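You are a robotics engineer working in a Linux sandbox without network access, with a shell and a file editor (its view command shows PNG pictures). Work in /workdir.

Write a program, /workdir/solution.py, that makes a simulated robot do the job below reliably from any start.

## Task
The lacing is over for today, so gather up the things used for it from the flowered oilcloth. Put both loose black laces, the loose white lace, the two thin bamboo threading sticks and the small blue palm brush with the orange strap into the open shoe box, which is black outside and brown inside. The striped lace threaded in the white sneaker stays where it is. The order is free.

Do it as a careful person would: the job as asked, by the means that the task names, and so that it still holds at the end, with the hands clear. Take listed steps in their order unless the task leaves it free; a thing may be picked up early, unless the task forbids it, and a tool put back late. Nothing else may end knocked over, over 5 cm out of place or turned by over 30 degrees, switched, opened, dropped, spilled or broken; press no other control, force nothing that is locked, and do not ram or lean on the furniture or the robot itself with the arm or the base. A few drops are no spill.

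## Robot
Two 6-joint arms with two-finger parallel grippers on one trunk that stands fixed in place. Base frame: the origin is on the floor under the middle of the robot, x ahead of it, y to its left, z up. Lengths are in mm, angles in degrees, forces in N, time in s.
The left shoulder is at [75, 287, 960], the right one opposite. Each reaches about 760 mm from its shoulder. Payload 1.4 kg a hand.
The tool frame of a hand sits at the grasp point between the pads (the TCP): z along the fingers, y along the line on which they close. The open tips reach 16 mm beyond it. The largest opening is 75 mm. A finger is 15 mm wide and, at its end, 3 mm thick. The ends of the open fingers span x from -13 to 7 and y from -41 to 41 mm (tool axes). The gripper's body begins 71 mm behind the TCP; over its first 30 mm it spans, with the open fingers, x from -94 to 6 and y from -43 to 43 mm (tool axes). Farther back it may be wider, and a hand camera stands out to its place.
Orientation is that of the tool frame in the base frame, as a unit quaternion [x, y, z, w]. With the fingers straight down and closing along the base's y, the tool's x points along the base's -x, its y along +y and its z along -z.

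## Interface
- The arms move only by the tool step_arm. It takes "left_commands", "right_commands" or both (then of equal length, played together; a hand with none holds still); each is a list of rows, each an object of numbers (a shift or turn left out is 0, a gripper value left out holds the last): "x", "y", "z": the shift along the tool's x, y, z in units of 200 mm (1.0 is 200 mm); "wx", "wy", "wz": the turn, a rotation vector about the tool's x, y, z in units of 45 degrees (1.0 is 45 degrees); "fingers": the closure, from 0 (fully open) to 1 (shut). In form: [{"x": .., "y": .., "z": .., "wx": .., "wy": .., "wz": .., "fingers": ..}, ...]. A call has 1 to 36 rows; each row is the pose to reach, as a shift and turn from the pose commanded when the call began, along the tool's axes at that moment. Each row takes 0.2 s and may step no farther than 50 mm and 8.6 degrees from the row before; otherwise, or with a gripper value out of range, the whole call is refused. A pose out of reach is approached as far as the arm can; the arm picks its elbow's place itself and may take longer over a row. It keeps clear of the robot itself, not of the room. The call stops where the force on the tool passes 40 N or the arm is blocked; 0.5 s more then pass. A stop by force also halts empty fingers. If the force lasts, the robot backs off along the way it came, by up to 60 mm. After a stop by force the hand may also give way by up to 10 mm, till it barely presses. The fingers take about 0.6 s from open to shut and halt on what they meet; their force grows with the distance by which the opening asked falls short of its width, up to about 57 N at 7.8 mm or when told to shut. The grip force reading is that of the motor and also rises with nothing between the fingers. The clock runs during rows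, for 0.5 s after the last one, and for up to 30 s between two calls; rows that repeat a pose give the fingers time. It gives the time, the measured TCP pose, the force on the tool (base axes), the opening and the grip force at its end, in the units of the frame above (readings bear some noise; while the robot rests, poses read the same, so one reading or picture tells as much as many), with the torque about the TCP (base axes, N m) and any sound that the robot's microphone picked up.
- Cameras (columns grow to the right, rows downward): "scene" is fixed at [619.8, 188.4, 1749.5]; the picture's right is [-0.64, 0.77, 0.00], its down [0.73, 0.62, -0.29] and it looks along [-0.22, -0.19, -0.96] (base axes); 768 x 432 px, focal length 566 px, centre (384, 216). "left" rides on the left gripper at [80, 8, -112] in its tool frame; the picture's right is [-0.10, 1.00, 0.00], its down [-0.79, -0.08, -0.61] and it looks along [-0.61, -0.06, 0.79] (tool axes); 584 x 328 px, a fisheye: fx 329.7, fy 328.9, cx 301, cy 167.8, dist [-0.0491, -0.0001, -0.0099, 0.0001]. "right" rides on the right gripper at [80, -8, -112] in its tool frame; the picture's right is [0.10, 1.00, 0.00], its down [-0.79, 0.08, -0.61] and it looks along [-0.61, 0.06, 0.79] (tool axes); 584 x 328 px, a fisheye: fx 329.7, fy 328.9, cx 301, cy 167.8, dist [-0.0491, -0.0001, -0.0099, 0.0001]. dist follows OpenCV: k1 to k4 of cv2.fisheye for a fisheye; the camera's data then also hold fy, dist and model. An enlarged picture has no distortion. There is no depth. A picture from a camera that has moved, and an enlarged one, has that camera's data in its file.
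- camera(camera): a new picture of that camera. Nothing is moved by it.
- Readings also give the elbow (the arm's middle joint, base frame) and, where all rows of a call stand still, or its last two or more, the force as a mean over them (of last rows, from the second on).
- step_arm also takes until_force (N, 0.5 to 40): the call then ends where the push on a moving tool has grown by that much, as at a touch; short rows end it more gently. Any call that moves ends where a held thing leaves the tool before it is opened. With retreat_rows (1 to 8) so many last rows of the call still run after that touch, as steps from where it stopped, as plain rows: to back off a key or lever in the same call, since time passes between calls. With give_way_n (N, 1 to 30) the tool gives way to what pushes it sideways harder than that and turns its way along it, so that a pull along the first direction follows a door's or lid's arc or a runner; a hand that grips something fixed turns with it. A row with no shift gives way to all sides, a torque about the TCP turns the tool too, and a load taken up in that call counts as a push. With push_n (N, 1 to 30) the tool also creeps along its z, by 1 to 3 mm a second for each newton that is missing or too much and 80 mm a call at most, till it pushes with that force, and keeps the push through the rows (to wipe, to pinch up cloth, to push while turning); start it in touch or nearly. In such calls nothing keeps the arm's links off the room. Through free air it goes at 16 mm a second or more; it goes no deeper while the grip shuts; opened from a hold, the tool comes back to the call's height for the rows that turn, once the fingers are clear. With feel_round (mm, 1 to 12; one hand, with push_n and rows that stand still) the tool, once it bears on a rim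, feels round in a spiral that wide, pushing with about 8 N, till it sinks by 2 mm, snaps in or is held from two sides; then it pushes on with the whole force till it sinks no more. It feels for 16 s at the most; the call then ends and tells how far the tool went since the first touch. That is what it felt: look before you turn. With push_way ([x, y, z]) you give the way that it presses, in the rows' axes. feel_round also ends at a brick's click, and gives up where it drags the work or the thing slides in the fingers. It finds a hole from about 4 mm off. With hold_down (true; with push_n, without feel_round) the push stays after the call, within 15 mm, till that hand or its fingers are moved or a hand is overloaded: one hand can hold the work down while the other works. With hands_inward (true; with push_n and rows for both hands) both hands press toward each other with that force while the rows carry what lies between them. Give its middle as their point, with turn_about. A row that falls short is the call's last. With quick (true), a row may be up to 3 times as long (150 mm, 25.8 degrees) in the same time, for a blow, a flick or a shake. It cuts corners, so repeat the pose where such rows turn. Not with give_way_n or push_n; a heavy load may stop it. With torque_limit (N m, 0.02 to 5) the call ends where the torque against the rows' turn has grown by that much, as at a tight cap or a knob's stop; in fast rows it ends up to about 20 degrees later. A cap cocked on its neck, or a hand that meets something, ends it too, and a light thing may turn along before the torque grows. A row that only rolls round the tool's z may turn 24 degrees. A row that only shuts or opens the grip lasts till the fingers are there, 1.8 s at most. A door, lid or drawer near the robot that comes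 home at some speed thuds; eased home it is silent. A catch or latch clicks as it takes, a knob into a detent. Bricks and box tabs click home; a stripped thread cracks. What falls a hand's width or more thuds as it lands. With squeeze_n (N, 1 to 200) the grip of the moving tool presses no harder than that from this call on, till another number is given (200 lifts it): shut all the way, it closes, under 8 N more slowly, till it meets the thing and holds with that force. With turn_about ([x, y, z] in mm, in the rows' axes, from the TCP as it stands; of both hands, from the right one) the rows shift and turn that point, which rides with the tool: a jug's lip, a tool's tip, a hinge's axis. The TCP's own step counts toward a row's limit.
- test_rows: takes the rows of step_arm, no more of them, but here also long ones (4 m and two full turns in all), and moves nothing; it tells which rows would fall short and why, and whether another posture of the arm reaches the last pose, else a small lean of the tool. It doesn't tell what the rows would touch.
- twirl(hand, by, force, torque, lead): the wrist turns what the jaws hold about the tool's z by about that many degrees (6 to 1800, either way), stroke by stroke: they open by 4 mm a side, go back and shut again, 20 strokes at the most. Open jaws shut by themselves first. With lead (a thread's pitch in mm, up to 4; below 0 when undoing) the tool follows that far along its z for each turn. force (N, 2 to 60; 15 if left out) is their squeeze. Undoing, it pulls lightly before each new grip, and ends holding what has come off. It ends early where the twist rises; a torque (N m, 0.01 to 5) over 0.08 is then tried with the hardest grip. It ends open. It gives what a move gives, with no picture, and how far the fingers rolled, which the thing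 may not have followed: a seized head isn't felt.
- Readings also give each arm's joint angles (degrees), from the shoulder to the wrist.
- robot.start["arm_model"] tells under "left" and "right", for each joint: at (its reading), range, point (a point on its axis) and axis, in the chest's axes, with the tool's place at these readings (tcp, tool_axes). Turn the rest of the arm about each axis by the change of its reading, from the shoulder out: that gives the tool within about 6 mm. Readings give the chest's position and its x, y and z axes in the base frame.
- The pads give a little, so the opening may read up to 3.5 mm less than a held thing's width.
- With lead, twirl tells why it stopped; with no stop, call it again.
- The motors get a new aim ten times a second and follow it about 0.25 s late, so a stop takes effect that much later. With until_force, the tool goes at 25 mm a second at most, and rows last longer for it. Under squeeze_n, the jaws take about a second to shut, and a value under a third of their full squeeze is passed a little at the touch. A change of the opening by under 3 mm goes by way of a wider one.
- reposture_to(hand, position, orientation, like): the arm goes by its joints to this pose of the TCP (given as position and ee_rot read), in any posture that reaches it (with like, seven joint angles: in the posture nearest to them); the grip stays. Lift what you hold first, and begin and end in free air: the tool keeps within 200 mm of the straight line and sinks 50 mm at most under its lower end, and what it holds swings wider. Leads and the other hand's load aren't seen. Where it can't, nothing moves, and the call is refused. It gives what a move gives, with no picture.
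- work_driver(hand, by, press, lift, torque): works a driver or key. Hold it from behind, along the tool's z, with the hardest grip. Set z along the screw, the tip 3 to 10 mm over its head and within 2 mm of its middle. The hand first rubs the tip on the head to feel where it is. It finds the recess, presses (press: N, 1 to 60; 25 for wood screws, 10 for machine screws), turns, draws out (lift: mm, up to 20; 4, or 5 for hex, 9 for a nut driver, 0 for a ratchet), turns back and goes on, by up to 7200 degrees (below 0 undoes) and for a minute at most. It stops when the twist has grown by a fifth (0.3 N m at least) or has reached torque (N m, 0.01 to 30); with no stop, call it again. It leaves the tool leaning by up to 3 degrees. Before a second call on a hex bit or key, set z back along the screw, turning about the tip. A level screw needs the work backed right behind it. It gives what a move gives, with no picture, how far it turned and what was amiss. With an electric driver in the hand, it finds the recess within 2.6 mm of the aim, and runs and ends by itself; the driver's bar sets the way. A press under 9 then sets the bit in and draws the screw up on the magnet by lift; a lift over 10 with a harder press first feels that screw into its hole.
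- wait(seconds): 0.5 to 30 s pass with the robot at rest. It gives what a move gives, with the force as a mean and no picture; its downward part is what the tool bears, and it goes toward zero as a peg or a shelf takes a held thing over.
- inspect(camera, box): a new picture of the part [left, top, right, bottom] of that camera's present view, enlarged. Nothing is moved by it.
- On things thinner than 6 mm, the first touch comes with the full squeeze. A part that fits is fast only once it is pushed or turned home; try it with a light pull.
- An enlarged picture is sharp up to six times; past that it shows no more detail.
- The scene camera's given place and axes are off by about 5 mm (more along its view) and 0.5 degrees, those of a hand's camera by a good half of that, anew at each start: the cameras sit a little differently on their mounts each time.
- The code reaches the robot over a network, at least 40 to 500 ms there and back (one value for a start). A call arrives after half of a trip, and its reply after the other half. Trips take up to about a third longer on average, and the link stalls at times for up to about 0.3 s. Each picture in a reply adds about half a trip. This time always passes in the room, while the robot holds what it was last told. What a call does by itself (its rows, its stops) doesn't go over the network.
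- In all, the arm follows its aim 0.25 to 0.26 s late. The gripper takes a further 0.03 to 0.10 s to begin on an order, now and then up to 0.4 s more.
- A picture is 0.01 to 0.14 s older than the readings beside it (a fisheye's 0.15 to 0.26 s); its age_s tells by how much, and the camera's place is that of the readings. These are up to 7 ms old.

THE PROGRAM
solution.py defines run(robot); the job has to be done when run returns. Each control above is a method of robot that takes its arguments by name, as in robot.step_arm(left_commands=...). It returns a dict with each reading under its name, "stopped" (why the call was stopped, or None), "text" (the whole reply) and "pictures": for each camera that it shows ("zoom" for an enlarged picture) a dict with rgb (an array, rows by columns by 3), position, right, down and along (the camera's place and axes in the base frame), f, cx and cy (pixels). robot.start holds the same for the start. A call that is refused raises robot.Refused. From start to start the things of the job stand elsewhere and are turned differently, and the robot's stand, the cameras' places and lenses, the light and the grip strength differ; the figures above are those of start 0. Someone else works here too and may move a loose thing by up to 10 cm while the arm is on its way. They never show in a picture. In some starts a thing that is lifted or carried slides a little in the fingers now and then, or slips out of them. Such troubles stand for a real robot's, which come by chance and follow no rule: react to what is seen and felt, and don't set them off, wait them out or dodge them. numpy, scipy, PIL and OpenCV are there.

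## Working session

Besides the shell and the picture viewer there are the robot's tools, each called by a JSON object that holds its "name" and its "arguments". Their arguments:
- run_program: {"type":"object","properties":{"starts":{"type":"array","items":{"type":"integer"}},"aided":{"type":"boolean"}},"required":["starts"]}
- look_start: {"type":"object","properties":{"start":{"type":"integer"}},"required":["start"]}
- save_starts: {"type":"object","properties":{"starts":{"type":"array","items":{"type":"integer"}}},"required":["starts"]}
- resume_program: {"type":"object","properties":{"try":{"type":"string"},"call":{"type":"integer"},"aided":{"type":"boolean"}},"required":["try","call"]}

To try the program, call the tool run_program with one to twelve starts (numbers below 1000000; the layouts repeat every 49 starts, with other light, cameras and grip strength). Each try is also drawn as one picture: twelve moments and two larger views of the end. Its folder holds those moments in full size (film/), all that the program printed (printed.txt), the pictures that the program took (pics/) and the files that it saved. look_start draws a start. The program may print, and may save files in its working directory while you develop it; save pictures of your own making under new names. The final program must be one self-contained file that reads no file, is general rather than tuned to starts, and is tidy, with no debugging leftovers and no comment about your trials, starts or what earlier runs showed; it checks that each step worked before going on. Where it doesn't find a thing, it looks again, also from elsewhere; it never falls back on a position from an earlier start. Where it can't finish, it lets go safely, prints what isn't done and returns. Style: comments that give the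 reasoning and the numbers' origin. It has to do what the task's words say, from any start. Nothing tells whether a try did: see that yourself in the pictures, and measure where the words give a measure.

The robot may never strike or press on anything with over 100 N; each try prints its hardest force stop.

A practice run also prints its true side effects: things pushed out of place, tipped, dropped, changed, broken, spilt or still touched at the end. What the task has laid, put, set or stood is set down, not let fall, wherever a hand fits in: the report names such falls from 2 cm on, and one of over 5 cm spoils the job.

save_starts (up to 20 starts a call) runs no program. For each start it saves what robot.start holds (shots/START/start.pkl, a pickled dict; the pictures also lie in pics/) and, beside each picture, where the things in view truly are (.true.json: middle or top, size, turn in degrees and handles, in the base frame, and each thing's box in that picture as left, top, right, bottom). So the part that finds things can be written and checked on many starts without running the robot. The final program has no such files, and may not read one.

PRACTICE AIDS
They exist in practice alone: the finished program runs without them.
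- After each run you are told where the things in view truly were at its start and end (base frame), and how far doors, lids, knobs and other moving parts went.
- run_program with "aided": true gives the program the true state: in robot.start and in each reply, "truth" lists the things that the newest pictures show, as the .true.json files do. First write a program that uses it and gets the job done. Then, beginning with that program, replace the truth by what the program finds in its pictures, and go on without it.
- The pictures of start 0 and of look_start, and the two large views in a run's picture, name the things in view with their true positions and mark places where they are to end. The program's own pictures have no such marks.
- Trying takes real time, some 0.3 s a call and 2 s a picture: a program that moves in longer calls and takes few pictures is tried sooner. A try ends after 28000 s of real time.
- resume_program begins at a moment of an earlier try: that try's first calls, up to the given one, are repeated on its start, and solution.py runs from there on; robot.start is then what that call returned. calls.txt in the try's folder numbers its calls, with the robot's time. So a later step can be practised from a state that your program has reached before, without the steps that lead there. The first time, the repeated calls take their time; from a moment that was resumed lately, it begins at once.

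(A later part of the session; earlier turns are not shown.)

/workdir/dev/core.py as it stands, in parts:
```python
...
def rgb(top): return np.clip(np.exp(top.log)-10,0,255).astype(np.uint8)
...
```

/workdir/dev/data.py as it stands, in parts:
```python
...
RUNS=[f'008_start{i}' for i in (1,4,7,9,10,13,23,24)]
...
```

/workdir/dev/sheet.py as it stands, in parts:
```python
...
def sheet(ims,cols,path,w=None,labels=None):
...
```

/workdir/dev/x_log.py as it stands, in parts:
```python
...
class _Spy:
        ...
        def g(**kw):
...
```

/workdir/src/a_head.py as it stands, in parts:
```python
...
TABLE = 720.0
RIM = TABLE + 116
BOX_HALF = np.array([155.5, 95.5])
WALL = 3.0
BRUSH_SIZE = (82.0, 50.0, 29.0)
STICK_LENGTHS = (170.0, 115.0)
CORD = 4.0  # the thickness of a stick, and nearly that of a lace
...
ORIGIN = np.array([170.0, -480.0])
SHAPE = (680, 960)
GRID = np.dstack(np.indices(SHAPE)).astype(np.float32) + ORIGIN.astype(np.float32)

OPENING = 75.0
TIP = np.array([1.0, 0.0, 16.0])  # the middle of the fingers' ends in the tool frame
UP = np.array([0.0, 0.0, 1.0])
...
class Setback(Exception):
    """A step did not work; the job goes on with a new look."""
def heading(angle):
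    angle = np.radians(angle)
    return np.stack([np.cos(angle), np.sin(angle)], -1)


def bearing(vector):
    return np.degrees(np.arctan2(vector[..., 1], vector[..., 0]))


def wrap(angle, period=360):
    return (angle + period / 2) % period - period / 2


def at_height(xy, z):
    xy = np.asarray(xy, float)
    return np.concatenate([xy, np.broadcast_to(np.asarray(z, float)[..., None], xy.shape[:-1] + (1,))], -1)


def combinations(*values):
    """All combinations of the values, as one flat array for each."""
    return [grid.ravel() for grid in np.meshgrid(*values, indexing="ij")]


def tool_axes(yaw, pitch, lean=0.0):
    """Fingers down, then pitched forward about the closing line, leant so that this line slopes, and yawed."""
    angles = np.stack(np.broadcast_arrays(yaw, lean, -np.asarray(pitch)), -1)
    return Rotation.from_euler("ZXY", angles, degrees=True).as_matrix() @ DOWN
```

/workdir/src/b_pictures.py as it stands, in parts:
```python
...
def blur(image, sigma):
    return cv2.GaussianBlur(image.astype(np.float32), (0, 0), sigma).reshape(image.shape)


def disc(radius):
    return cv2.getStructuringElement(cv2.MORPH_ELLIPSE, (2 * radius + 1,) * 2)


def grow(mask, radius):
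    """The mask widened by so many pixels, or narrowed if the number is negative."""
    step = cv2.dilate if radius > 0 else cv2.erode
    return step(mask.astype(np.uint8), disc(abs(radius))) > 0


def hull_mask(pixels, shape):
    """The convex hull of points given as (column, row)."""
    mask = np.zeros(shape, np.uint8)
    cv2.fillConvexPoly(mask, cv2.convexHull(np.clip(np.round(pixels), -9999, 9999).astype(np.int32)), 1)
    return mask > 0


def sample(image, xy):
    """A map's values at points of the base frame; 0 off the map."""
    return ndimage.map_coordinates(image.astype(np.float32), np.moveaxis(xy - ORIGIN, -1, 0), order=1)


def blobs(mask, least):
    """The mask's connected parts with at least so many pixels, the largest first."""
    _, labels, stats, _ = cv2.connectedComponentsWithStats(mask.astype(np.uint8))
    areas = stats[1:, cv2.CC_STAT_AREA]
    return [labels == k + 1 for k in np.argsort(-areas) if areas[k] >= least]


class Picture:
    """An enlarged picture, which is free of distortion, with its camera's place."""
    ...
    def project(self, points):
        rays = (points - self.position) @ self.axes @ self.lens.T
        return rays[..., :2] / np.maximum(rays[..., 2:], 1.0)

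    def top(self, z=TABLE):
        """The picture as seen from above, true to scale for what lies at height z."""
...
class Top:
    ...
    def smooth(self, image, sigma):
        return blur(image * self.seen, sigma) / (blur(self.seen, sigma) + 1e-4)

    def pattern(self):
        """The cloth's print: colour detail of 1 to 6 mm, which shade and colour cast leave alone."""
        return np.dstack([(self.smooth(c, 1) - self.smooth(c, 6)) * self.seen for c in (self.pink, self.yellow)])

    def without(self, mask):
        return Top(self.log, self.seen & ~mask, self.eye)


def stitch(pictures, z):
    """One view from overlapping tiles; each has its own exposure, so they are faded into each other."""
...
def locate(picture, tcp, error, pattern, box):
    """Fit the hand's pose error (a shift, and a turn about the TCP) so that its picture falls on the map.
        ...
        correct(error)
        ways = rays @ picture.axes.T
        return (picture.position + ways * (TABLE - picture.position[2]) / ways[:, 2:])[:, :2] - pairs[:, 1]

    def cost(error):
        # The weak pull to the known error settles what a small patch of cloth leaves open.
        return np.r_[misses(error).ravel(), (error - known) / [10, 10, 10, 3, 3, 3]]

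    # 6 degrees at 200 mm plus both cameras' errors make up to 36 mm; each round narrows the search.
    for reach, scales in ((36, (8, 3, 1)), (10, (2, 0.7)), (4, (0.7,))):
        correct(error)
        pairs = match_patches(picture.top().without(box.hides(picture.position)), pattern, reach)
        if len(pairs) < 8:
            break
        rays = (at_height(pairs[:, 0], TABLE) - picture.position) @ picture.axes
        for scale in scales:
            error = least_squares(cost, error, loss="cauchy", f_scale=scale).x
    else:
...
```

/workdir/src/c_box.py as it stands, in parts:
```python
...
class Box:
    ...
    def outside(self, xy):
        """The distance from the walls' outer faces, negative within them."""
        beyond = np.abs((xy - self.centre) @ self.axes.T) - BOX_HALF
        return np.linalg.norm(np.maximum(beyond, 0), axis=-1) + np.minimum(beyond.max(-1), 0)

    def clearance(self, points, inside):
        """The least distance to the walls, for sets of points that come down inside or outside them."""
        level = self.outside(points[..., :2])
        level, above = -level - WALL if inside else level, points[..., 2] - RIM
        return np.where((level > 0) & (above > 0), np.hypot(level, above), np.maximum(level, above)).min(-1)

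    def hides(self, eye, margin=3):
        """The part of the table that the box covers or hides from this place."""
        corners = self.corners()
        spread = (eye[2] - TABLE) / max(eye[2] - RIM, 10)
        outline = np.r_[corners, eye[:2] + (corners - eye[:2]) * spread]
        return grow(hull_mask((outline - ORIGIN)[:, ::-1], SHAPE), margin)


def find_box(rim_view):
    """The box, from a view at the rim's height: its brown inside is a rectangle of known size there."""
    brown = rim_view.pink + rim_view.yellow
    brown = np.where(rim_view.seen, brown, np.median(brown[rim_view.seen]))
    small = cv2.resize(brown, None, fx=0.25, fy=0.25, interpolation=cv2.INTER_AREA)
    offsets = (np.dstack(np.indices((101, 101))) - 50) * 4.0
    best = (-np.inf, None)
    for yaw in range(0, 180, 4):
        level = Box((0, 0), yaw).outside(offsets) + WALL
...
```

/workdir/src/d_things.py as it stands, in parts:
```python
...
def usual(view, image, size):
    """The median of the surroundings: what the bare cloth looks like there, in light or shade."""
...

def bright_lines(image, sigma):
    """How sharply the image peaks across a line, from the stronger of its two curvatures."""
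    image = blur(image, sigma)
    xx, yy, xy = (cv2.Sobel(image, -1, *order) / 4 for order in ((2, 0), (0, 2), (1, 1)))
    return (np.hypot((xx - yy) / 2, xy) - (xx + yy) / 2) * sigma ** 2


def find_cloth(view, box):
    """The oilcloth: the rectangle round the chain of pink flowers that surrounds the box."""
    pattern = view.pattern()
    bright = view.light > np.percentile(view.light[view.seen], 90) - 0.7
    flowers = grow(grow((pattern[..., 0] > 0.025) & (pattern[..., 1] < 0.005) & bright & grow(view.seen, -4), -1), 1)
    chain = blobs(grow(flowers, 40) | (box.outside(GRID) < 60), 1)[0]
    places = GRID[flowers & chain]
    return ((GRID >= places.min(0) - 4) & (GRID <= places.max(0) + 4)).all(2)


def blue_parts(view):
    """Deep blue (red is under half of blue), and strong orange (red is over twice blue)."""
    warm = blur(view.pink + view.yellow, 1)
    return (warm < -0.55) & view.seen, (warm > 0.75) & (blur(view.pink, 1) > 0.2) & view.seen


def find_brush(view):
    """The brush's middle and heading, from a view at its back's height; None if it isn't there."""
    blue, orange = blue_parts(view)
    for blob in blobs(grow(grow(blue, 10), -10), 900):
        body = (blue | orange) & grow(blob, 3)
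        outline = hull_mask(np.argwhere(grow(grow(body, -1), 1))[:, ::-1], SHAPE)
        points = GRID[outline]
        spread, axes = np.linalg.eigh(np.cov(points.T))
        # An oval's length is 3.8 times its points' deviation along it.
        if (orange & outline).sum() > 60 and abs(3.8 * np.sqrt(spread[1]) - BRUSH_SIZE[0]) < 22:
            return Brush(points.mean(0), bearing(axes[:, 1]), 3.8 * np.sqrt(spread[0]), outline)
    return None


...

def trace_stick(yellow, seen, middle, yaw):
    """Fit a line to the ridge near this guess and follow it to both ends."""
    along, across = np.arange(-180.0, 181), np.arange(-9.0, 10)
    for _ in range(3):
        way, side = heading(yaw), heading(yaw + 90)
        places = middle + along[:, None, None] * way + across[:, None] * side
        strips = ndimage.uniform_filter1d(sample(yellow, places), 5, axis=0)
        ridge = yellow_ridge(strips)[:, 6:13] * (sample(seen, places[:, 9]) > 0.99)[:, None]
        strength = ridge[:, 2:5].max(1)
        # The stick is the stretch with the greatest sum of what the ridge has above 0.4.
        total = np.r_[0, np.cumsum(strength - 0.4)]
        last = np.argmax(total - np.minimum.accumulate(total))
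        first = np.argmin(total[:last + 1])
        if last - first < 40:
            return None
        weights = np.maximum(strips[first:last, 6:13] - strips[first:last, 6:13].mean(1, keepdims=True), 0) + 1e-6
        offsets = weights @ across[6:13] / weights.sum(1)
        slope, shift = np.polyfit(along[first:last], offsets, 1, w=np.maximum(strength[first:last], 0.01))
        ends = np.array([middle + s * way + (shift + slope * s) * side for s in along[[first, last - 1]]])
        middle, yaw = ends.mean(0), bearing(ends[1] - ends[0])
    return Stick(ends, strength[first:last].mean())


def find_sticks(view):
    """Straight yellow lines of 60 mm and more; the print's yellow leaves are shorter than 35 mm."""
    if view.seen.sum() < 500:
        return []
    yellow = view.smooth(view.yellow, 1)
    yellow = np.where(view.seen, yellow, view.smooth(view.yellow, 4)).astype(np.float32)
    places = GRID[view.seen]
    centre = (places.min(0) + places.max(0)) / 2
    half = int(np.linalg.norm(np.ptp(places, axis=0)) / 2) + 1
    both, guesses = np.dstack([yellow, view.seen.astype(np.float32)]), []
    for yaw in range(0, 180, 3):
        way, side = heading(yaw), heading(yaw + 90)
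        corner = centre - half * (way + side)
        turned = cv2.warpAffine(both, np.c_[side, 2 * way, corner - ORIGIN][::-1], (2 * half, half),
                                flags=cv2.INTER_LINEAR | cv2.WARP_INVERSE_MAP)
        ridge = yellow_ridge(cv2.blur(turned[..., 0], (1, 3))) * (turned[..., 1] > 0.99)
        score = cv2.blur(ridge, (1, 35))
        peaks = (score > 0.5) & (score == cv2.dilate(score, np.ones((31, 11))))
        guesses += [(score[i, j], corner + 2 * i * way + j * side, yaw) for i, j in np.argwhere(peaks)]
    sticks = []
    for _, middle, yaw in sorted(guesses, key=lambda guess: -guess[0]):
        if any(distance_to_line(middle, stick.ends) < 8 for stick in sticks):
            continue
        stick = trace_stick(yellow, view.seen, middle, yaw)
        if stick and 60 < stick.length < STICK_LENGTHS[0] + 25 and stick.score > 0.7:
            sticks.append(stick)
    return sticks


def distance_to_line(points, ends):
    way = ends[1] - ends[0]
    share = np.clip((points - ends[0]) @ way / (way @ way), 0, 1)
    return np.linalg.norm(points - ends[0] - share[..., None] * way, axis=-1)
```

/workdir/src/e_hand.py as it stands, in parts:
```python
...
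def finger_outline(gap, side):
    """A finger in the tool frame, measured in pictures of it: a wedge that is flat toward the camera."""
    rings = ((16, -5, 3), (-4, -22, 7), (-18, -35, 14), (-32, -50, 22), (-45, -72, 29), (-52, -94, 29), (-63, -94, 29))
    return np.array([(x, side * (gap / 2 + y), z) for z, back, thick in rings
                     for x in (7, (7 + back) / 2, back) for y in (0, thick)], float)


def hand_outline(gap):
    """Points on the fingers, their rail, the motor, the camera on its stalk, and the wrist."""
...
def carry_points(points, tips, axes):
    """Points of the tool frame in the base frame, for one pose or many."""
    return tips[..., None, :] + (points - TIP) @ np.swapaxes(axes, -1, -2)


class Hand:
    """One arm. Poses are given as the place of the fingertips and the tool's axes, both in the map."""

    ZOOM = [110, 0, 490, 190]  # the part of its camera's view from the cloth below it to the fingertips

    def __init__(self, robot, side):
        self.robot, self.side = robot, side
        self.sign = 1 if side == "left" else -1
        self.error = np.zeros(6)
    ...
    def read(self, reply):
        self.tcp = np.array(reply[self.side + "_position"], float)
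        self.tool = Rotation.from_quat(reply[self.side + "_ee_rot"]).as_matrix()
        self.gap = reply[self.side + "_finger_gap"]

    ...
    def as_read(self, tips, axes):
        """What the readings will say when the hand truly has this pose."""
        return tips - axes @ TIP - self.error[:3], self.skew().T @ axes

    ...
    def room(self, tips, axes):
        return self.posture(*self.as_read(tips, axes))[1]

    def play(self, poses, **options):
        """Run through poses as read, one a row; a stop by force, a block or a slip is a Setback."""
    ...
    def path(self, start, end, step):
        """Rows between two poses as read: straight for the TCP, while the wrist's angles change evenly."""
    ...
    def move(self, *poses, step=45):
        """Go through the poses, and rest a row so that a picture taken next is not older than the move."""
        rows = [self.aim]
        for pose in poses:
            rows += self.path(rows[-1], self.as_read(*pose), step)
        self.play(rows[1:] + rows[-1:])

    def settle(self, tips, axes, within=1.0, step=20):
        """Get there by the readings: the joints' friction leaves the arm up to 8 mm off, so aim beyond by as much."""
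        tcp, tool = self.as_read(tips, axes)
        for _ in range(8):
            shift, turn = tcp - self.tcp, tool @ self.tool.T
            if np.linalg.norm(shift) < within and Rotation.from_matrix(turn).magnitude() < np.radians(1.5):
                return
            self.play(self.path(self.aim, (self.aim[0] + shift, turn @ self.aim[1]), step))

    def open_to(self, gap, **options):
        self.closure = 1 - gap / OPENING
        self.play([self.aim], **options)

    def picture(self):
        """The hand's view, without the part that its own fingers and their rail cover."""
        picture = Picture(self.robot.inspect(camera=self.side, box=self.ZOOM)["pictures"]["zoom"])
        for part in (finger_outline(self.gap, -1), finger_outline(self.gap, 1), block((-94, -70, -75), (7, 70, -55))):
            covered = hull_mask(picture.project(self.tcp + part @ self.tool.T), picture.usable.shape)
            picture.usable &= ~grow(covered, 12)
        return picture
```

View /workdir/v/a.png

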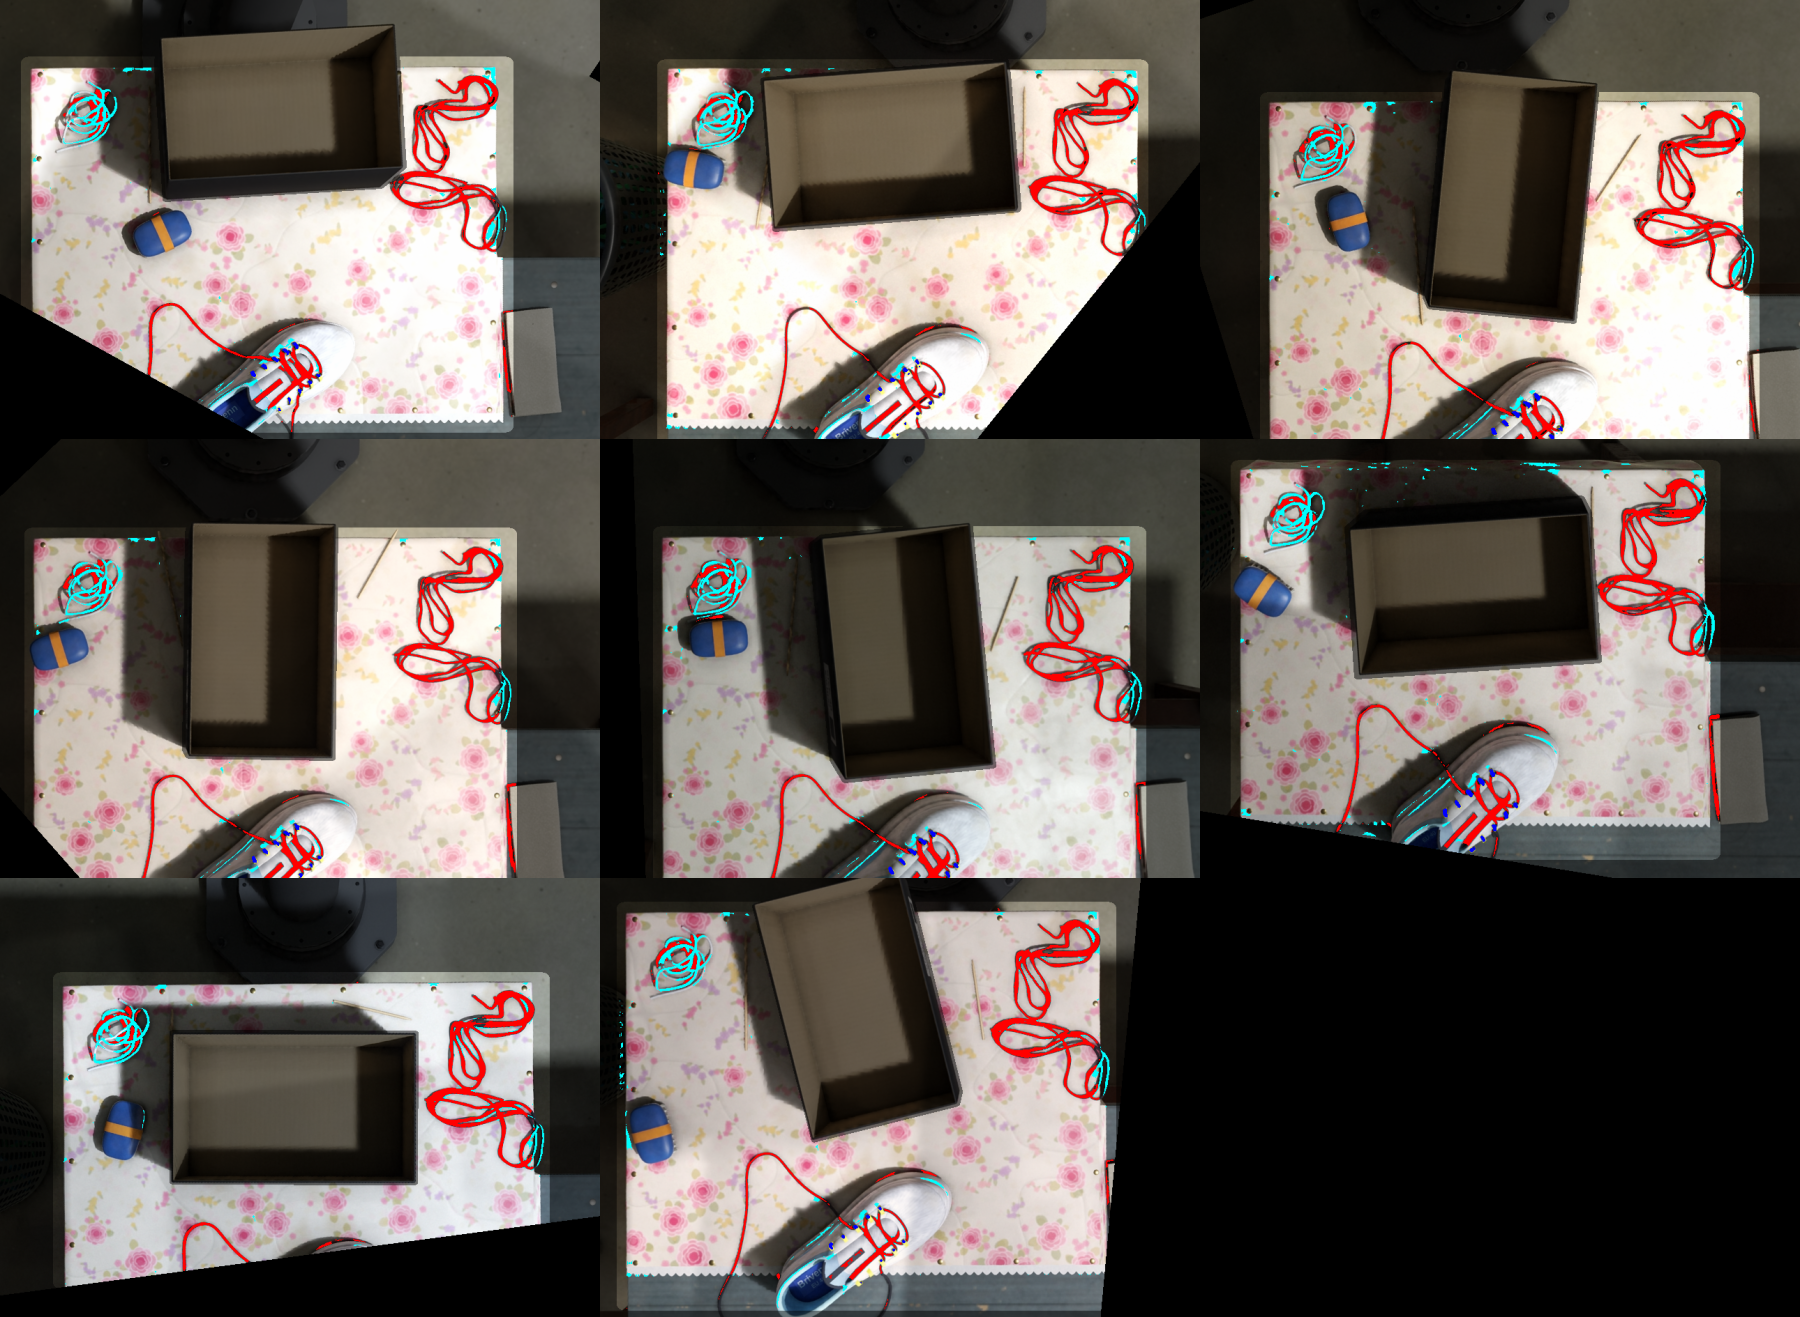

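```bash
cd /workdir && python3 - <<'EOF'
p='src/c_box.py';s=open(p).read()
a=s.index('def find_box')
s=s[:a]+'''def brownness(view):
    brown = view.pink + view.yellow
    return blur(np.where(view.seen, brown, np.median(brown[view.seen])), 1.2)


def rim_steps(brown, box):
    """At 160 places along the rim, how much browner it is 2 mm inside than 2 mm outside."""
    normals = np.repeat([[1, 0], [-1, 0], [0, 1], [0, -1]], 40, axis=0)
    edge = (normals + np.tile(np.linspace(-0.92, 0.92, 40), 4)[:, None] * np.abs(normals[:, ::-1])) * (BOX_HALF - WALL)
    inner, outer = sample(brown, box.place(edge + np.array([-2, 2])[:, None, None] * normals))
    return inner - outer


def rim_support(brown, box):
    """The share of the rim that shows; cardboard is at least 0.2 browner than the black edge."""
    return (rim_steps(brown, box) > 0.1).mean()


def find_box(brown):
    """The box, from the brownness at the rim's height: its inside is a rectangle of known size there."""
    small = cv2.resize(brown, None, fx=0.25, fy=0.25, interpolation=cv2.INTER_AREA)
    offsets = (np.dstack(np.indices((101, 101))) - 50) * 4.0
    guesses = []
    for yaw in range(0, 180, 4):
        level = Box((0, 0), yaw).outside(offsets) + WALL
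        inner, outer = (-16 < level) & (level < 0), (0 < level) & (level < 12)
        fit = cv2.filter2D(small, -1, (inner / inner.sum() - outer / outer.sum()).astype(np.float32))
        guesses.append((fit.max(), *(ORIGIN + 4 * np.array(np.unravel_index(fit.argmax(), fit.shape)) + 1.5), yaw))

    def refine(start):
        simplex = start + np.r_[np.zeros((1, 3)), np.diag([3, 3, 1.5])]
        pose = minimize(lambda pose: -np.tanh(rim_steps(brown, Box(pose[:2], pose[2])) / 0.4).mean(), start,
                        method="Nelder-Mead", options={"initial_simplex": simplex, "xatol": 0.05}).x
        return Box(pose[:2], pose[2])

    box = max((refine(np.array(guess[1:])) for guess in sorted(guesses)[-6:]), key=lambda box: rim_support(brown, box))
    # An arm may hide up to half of the outline.
    return box if rim_support(brown, box) > 0.45 else None

'''
open(p,'w').write(s)

p='src/d_things.py';s=open(p).read()
a=s.index('def bright_lines');b=s.index('def find_cloth');s=s[:a]+s[b:]
a=s.index('def blue_parts')
s=s[:a]+'''def find_sneaker(view):
    """The sneaker's surroundings: 160 mm round its eyelets, the only strong yellow on the table."""
    strong = (blur(view.yellow, 0.7) > 0.8) & (np.abs(blur(view.pink, 0.7)) < 0.15) & view.seen
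    strong &= view.light > usual(view, view.light, 72) - 1
    for group in blobs(grow(strong, 20), 1)[:1]:
        if len(blobs(strong & group, 10)) >= 3:
            return np.linalg.norm(GRID - GRID[strong & group].mean(0), axis=2) < 160
    return np.zeros(SHAPE, bool)


def blue_parts(view):
    """Deep blue: red is little more than half of blue."""
    return (blur(view.pink + view.yellow, 1) < -0.55) & view.seen


def orange_parts(view):
    """Strong orange: red is over twice blue, and well over green."""
    return (blur(view.pink + view.yellow, 1) > 0.75) & (blur(view.pink, 1) > 0.2) & view.seen


def brush_parts(view):
    return blue_parts(view) | orange_parts(view)


def yellow_parts(view):
    yellow = view.smooth(view.yellow, 1)
    return (cv2.morphologyEx(yellow, cv2.MORPH_TOPHAT, disc(5)) > 0.06) & view.seen


def white_cords(view):
    """White lace: thin lines that are lighter than their own shadows, and bluer than the cream cloth."""
    pink, warm = blur(view.pink, 1), blur(view.pink + view.yellow, 1)
    # The print's lilacs are bluer too, but they are also pinker.
    cool = (usual(view, warm, 72) - warm > 0.03) & (pink - usual(view, pink, 72) < 0.015)
    raised = cv2.morphologyEx(blur(view.light, 0.7), cv2.MORPH_TOPHAT, disc(4)) > 0.12
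    pale = view.light > usual(view, view.light, 72) - 0.6
    return cool & raised & pale & grow(view.seen, -4) & ~grow(blue_parts(view), 6)


def black_cords(view):
    """Black lace: lines and bundles under 19 mm wide with less than 0.4 of the light beside them, or 0.55 in shade."""
    light = np.where(view.seen, blur(view.light, 0.7), 0).astype(np.float32)
    beside = cv2.morphologyEx(light, cv2.MORPH_CLOSE, disc(9))
    dark = beside - light > np.interp(beside, [4, 5], [0.6, 0.9])
    # Shade on the cloth is warmer than the cloth, and the lace is not.
    warm = blur(view.pink + view.yellow, 1)
    return dark & view.seen & (warm < usual(view, warm, 72) + 0.2) & ~grow(blue_parts(view), 6)


def bunches(cords, least):
    """Cord pixels in groups that hang together, each of at least so many pixels, the largest first."""
    groups = [cords & blob for blob in blobs(grow(cords, 3), least)]
    return sorted((group for group in groups if group.sum() >= least), key=np.sum, reverse=True)


def distance_to_line(points, ends):
    way = ends[1] - ends[0]
    share = np.clip((points - ends[0]) @ way / (way @ way), 0, 1)
    return np.linalg.norm(points - ends[0] - share[..., None] * way, axis=-1)


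class Thing:
    """Something that goes into the box; each kind sets the figures that differ."""

    height = 3.0  # above the table, of what the cameras see of it
    slack, overlap = 3, 0.75  # it still lies there if this share of it shows within so many mm
    squeeze = 200  # the full grip
    held = (1.0, 40.0)  # what the opening may read with it between the fingers
    release = OPENING
    hang = 15.0  # how far it may reach below the fingertips
    most_lean = 12.5  # leant farther, the upper finger passes over it
    bulk = 8.0  # what it costs to set a later thing on top of it

    def __init__(self, mask):
        self.mask, self.points = mask, GRID[mask].astype(float)
        self.middle = self.points.mean(0)

    def outline(self, grip):
        """Points round it as it lies, from where it is gripped."""
        return cv2.convexHull(self.points.astype(np.float32))[:, 0] - grip

    def lies_in(self, view):
        """Whether the view shows it where it was found; if little of that place is in view, it is taken to."""
        place = self.mask & grow(view.seen, -6)
        return place.sum() < 0.15 * self.mask.sum() or grow(self.shows(view), self.slack)[place].mean() > self.overlap


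class Brush(Thing):
    name, shows = "blue palm brush", staticmethod(brush_parts)
    height, held, bulk = 19.0, (38.0, 62.0), 60.0

    def __init__(self, mask):
        super().__init__(mask)
        spread, axes = np.linalg.eigh(np.cov(self.points.T))
        # An oval's length is 3.8 times its points' deviation along it.
        self.yaw, (self.width, self.length) = bearing(axes[:, 1]), 3.8 * np.sqrt(spread)
        self.whole = abs(self.length - BRUSH_SIZE[0]) < 12 and abs(self.width - BRUSH_SIZE[1]) < 9

    def grips(self, _):
        """Rows of x, y, yaw, opening and cost. It is longer than the opening, so it is taken across."""
        return np.array([[*self.middle, self.yaw + turn, OPENING, abs(turn)] for turn in (-10, 0, 10)])


class Stick(Thing):
    name, shows = "bamboo stick", staticmethod(yellow_parts)
    height, width, held, release, hang, bulk = CORD / 2, CORD, (0.8, 9.0), 24.0, 50.0, 0.0

    def __init__(self, ends, score, view):
        super().__init__(distance_to_line(GRID, ends) < 1.5)
        self.ends, self.score = ends, score
        self.yaw, self.length = bearing(ends[1] - ends[0]), np.linalg.norm(ends[1] - ends[0])
        # What looks like the short stick may be the long one with an end hidden.
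        ends_show = (sample(view.seen, ends + np.outer([-8, 8], heading(self.yaw))) > 0.99).all()
        long, short = np.abs(self.length - np.array(STICK_LENGTHS)) < 14
        self.whole = long or short and ends_show

    def outline(self, grip):
        half = self.length / 2 if self.whole else STICK_LENGTHS[0] - self.length / 2
        return self.middle + np.outer([-half, half], heading(self.yaw)) - grip

    def grips(self, _):
        """It weighs so little that it can be taken off its middle, where that keeps the hand from the box."""
        return np.array([[*self.middle + shift * heading(self.yaw), self.yaw, 18, abs(shift) / 2]
                         for shift in (-24, -12, 0, 12, 24)])


class Lace(Thing):
    whole, slack, overlap, hang = True, 6, 0.6, 150.0
    squeeze = 20  # a harder pinch squeezes strands out from between the pads

    def outline(self, grip):
        """Its loops droop when it is lifted, which draws them in."""
        return 0.8 * super().outline(grip)

    def grips(self, others):
        """Pinches across all strands near its middle, so that it hangs short, with the fingertips on free cloth."""
        own, ticks = blur(self.mask, 1), np.arange(-130.0, 131, 2)
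        others, corners, found = grow(others & ~grow(self.mask, 4), 3), super().outline(0), []
        for yaw in range(0, 180, 15):
            places = self.middle + ticks[:, None, None] * heading(yaw) + ticks[:, None] * heading(yaw + 90)
            cords, foreign = (cv2.blur(sample(image, places), (1, 9)) for image in (own, others))
            farthest = np.linalg.norm(places[:, :, None] - corners, axis=-1).max(-1)
            options = []
            for gap in (35, 48, 61, OPENING):
                beyond = np.abs(np.arange(-70, 71, 2)) - gap / 2
                # A strand makes two samples across. The weights are mm of hanging length.
                caught = ndimage.convolve1d(cords, (beyond < -4) / 2, mode="constant")
                missed = ndimage.convolve1d(cords, np.interp(beyond, [-7, -3, 8, 30], [0, 0.5, 0.5, 0]), mode="constant")
                fouled = ndimage.convolve1d(foreign, (beyond < 8) / 2, mode="constant")
                cost = farthest + 25 * missed + 60 * fouled - 10 * np.minimum(caught, 4) + 0.1 * gap + 999 * (caught < 1)
                options.append((cost, gap))
            for cost, gap in options:
                best = (cost == ndimage.minimum_filter(cost, 9)) & (cost < min(cost.min() + 40, 900))
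                found += [[*place, yaw, gap, value] for place, value in zip(places[best], cost[best])]
        found = np.reshape(found, (-1, 5))
        return found[np.argsort(found[:, 4])[:80]]


class WhiteLace(Lace):
    name, shows = "white lace", staticmethod(white_cords)
    height = 8.0


class BlackLace(Lace):
    name, shows = "black lace", staticmethod(black_cords)


def find_brushes(view):
    """Blue blobs of about the brush's size with the orange strap across them."""
    blue, orange, found = blue_parts(view), orange_parts(view), []
    for blob in blobs(grow(grow(blue, 10), -10), 600):
        body = grow(grow((blue | orange) & grow(blob, 3), -1), 1)
        if (body & orange).sum() > 60 and (body & blue).sum() > 300:
            found.append(Brush(hull_mask(np.argwhere(body)[:, ::-1], SHAPE)))
    return [brush for brush in found if brush.length < BRUSH_SIZE[0] + 25]


def find_white_laces(view):
    """The coil shows 1600 pixels and more; glints along edges make under 600."""
    return [WhiteLace(bunch) for bunch in bunches(white_cords(view), 900)[:1]]


def find_black_laces(view):
    """A hank shows about 3000 pixels, and the free end of the sneaker's lace under 1500."""
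    laces = []
    for bunch in bunches(black_cords(view), 1600):
        points = GRID[bunch]
        if len(points) < 4500:
            laces.append(BlackLace(bunch))
            continue
        # Two hanks that touch are parted into two compact halves, starting along their longest extent.
        way = np.linalg.eigh(np.cov(points.T))[1][:, 1]
        first = (points - points.mean(0)) @ way < 0
        for _ in range(10):
            distances = [np.linalg.norm(points - points[part].mean(0), axis=1) for part in (first, ~first)]
            first = distances[0] < distances[1]
        for part in (first, ~first):
            mask = np.zeros(SHAPE, bool)
            mask[bunch] = part
            laces.append(BlackLace(bunches(mask, 1)[0]))
    return laces


def yellow_ridge(strips):
    """For rows of yellowness across a line: 1 where it is 0.12 yellower than 5 mm to both sides."""
    beside = np.maximum(np.roll(strips, 5, -1), np.roll(strips, -5, -1))
    return np.clip((strips - beside) / 0.12, -0.3, 1)


'''+s[s.index('def trace_stick'):s.index('def distance_to_line')].rstrip()+'\n\n'
s=s.replace('''def trace_stick(yellow, seen, middle, yaw):
    """Fit a line to the ridge near this guess and follow it to both ends."""''','''def trace_stick(yellow, seen, middle, yaw):
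    """Fit a line to the ridge near this guess and follow it to both ends; gives the ends and the ridge's strength."""''')
s=s.replace('''            return None
        weights =''','''            return None, 0
        weights =''').replace("return Stick(ends, strength[first:last].mean())","return ends, strength[first:last].mean()")
a=s.index('    sticks = []\n')
s=s[:a]+'''    sticks = []
    for _, middle, yaw in sorted(guesses, key=lambda guess: -guess[0]):
        if any(distance_to_line(middle, stick.ends) < 8 for stick in sticks):
            continue
        ends, score = trace_stick(yellow, view.seen, middle, yaw)
        if score > 0.75 and 60 < np.linalg.norm(ends[1] - ends[0]) < STICK_LENGTHS[0] + 25:
            stick = Stick(ends, score, view)
            # Leaves in line with the end of a real stick make a false one that shares this end.
            if all((distance_to_line(stick.points, other.ends) < 4).mean() < 0.2 for other in sticks):
                sticks.append(stick)
    return sticks

'''
open(p,'w').write(s)

p='src/e_hand.py';s=open(p).read()
a=s.index('    def settle');b=s.index('    def open_to')
s=s[:a]+'''    def eased(self, tips, axes):
        """This pose, pitched away from the shoulder as far as needed: high up, the wrist can't point straight down."""
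        hinge = at_height(heading(bearing(tips[:2] - self.base) - 90), 0)
        turned = Rotation.from_rotvec(np.arange(0, 61, 2)[:, None] * hinge, degrees=True).as_matrix() @ axes
        return tips, turned[np.minimum(self.room(tips, turned), 4).argmax()]

    def settle(self, tips, axes, within):
        """Get there by the readings: the joints' friction leaves the arm up to 8 mm off, so aim beyond by as much."""
        tcp, tool = self.as_read(tips, axes)
        for _ in range(7):
            shift, turn = tcp - self.tcp, tool @ self.tool.T
            if np.linalg.norm(shift) < within and Rotation.from_matrix(turn).magnitude() < np.radians(1.5):
                return
            self.play(self.path(self.aim, (self.aim[0] + shift, turn @ self.aim[1]), 20))
            if np.linalg.norm(self.aim[0] - self.tcp) > 20:
                raise Setback(f"something is in the {self.side} hand's way")

    def sink(self, depth):
        """Go straight down by that much at most; True if the hand met something.

        The force reading is too noisy for a light touch, so the sign is that the arm stops following. It
        gives by about 1 mm a newton, so two steps that it doesn't follow press with about 5 N.
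        """
        start, heights = self.tcp, [self.tcp[2]]
        while start[2] - self.tcp[2] < depth:
            self.play([(self.aim[0] + at_height(0.5 * (start - self.tcp)[:2], -2.5), self.aim[1])])
            heights.append(self.tcp[2])
            # The first steps may only take up the friction.
            if len(heights) > 4 and heights[-3] - heights[-1] < 1.5:
                return True
        return False

    def lowest(self):
        """The height of the lower fingertip."""
        return self.tips[2] - tip_drop(self.axes, self.gap)

'''+s[b:]
s=s.replace('''class Hand:''','''def tip_drop(axes, gap):
    """How far the lowest corner of the fingertips, which are 12 x 3 mm, lies below their middle."""
    return 6 * np.abs(axes[..., 2, 0]) + (gap / 2 + 3) * np.abs(axes[..., 2, 1])


class Hand:''')
s=s.replace('''        self.closure = 1 - gap / OPENING
        self.play([self.aim], **options)
''','''        self.closure = 1 - gap / OPENING
        self.play([self.aim], **options)

    def rise(self, height):
        """Straight up, the fingers first in their own attitude until they are above the rim."""
        place, axes = self.tips[:2], self.axes
        heights = [z for z in (min(CLEAR, height), height) if z > self.tips[2] + 5]
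        if heights:
            self.move(*(self.eased(at_height(place, z), axes) for z in sorted(set(heights))), step=20)

    def travel(self, tips, axes, height=TRAVEL, step=45):
        """Up, across above the box's rim, and down to this pose."""
        self.rise(height)
        self.move(self.eased(at_height(tips[:2], max(height, tips[2])), axes), (tips, axes), step=step)

    def park(self):
        """Beside the table's near corner, where the arm hides nothing from the scene camera."""
        place = np.array([190.0, 430.0 * self.sign, 1000.0])
        if np.linalg.norm(self.tips - place) > 40:
            self.travel(place, tool_axes(45 * self.sign, 10))
''')
open(p,'w').write(s)

p='src/a_head.py';s=open(p).read()
s=s.replace('''OPENING = 75.0
''','''# Heights of the fingertips: just clear of the rim, and clear of it even with the worst reading (25 mm off).
CLEAR = RIM + 35
TRAVEL = RIM + 65

OPENING = 75.0
''')
s=s.replace('''UP = np''','''CAMERA = np.array([80.0, 0.0, -112.0])
UP = np''')
open(p,'w').write(s)
p='src/b_pictures.py';s=open(p).read()
s=s.replace("# 6 degrees at 200 mm plus both cameras' errors make up to 36 mm;","# 6 degrees at 250 mm plus both cameras' errors make up to 45 mm;").replace("((36, (8, 3, 1))","((45, (8, 3, 1))")
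open(p,'w').write(s)
EOF
cat > src/f_plans.py <<'EOF'

# ---------------------------------------------------------------- choosing poses

class Plan:
    def __init__(self, hand, tips, yaw, pitch, lean, gap, cost):
        self.hand, self.tips, self.gap, self.cost = hand, tips, gap, cost
        self.yaw, self.pitch, self.lean = yaw, pitch, lean
        self.axes = tool_axes(yaw, pitch, lean)

    def at(self, height):
        return at_height(self.tips[:2], height), self.axes


def cheapest(hands, tips, angles, gaps, cost, fits, shifts=(0,)):
    """The cheapest of the poses that a hand reaches, also from above and with the shifts, and that fits.

    Each joint keeps 5 degrees to its end, as the readings may prove that far off.
    """
    plans, order = [], np.argsort(cost, kind="stable")
    order = order[np.isfinite(cost[order])]
    for hand in hands:
        for first in range(0, len(order), 400):
            part = order[first:first + 400]
            axes = tool_axes(*angles[part].T)
            above = at_height(tips[part, :2], np.maximum(tips[part, 2], CLEAR))
            good = np.all([hand.room(place + shift, axes) > 5 for place in (tips[part], above) for shift in shifts], 0)
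            if good.any():
                good[good] = fits(part[good], axes[good])
            if good.any():
                best = part[good.argmax()]
                plans.append(Plan(hand, tips[best], *angles[best], gaps[best], cost[best]))
                break
    return min(plans, key=lambda plan: plan.cost, default=None)


def plan_grasp(hands, box, thing, grips):
    """The most upright way to one of the grips that keeps the hand 5 mm from the box."""
    leans = np.arange(-thing.most_lean, thing.most_lean + 1, 2.5)
    row, flip, pitch, lean = combinations(np.arange(len(grips)), [0, 180], np.arange(-35, 41, 5), leans)
    tips, gaps = at_height(grips[row, :2], TABLE), grips[row, 3]
    outlines = np.array([hand_outline(gap) for gap in grips[:, 3]])

    def fits(part, axes):
        return box.clearance(carry_points(outlines[row[part]], tips[part], axes), inside=False) > 5

    cost = grips[row, 4] + 0.7 * np.abs(pitch) + 3 * np.abs(lean)
    return cheapest(hands, tips, np.c_[grips[row, 2] + flip, pitch, lean], gaps, cost, fits)


def plan_rake(hands, box, table, thing):
    """How to draw a stick or the brush sideways to where it can be gripped; gives the plan and the shift.

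    The shut fingers go in edgewise behind a stick, leant so that only their tips come near the wall.
    Behind the brush they stand 36 mm apart, so that it doesn't turn.
    """
    gap, turn, lead = (0.0, 0, 12.0) if isinstance(thing, Stick) else (36.0, 90, 18.0)
    outline = hand_outline(gap)
    outline = outline[outline[:, 2] < -10]
    for distance, side in zip(*combinations(np.arange(40, 161, 15), [90, -90])):
        way = heading(thing.yaw + side)
        shift, goal = distance * way, thing.middle + distance * way
        if box.outside(thing.points + shift).min() < 8 or sample(table, goal[None])[0] < 1:
            continue
        # A shift that is 12 mm short must do as well.
        if not plan_grasp(hands, box, thing, thing.grips(None) + np.r_[shift - 12 * way, 0, 0, 0]):
            continue
        # The tips, 6 mm thick together, go into the middle of a narrow gap.
        behind = np.clip(box.outside(thing.middle) / 2 + 2, 5.5, thing.width / 2 + lead)
        flip, pitch, lean = combinations([0, 180], np.arange(-35, 51, 5), np.arange(-40, 41, 2.5))
        tips = np.tile(at_height(thing.middle - behind * way, TABLE), (len(flip), 1))
        plan = cheapest(hands, tips, np.c_[thing.yaw + turn + flip, pitch, lean], np.full(len(flip), gap),
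                        np.abs(pitch) + (1 + gap / 10) * np.abs(lean),
                        lambda part, axes: box.clearance(carry_points(outline, tips[part], axes), inside=False) > 5,
                        shifts=(0, at_height(shift + behind * way, 0)))
        if plan:
            return plan, shift + (behind - thing.width / 2) * way
    return None, None


def plan_placing(grasp, box, table, thing, pile):
    """Where and how to lower the held thing into the box: level, clear of the walls, and beside the others."""
    # The pads turn what they grip square to them, so the lean of the grasp doesn't stay with it.
    load = at_height(thing.outline(grasp.tips[:2]), 0) @ tool_axes(grasp.yaw, grasp.pitch) + TIP
    turns = np.c_[tuple(combinations(box.yaw + np.arange(0, 360, 15), np.arange(-35, 41, 5), np.arange(-24, 25, 6)))]
    axes = tool_axes(*turns.T)
    heights = ((load - TIP) @ np.swapaxes(axes, 1, 2))[..., 2] * (0.3 if isinstance(thing, Lace) else 1)
    lift = np.maximum(-heights.min(1), tip_drop(axes, thing.release))
    fall = lift + heights.mean(1)
    turn_cost = 4 * fall + 0.3 * np.abs(turns[:, 1:]).sum(1) + 0.03 * np.abs(wrap(turns[:, 0] - grasp.yaw))

    spots = np.c_[tuple(combinations(np.arange(-105, 106, 15), np.arange(-45, 46, 15)))]
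    spot_cost = sum((bulk * np.exp(-((spots - spot) ** 2).sum(1) / 65 ** 2) for spot, bulk in pile), np.zeros(len(spots)))
    # A box that stands out over the table's edge would tip if the hand pressed on that part.
    spot_cost[sample(table, box.place(spots)) < 1] = np.inf

    turn, spot = combinations(np.flatnonzero(fall < 18), np.arange(len(spots)))
    tips = at_height(box.place(spots[spot]), TABLE + WALL + lift[turn])
    outline = np.r_[hand_outline(thing.release), load]
    for margin, worst in ((26, 60), (17, 90), (9, np.inf)):
        cost = turn_cost[turn] + spot_cost[spot]
        plan = cheapest([grasp.hand], tips, turns[turn], np.full(len(turn), thing.release), np.where(cost < worst, cost, np.inf),
                        lambda part, axes: box.clearance(carry_points(outline, tips[part], axes), inside=True) > margin)
        if plan:
            return plan
    return None


def plan_view(hands, box, place, along):
    """A pose from which the hand's camera sees a place beside the box, with its picture's long side along a heading."""
    angles = np.c_[tuple(combinations(np.arange(0, 360, 15), np.arange(-30, 31, 5), np.arange(-20, 21, 10)))]
    axes = tool_axes(*angles.T)
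    sight = axes @ [-0.39, 0, 0.92]  # the middle of what the camera sees in front of the fingertips
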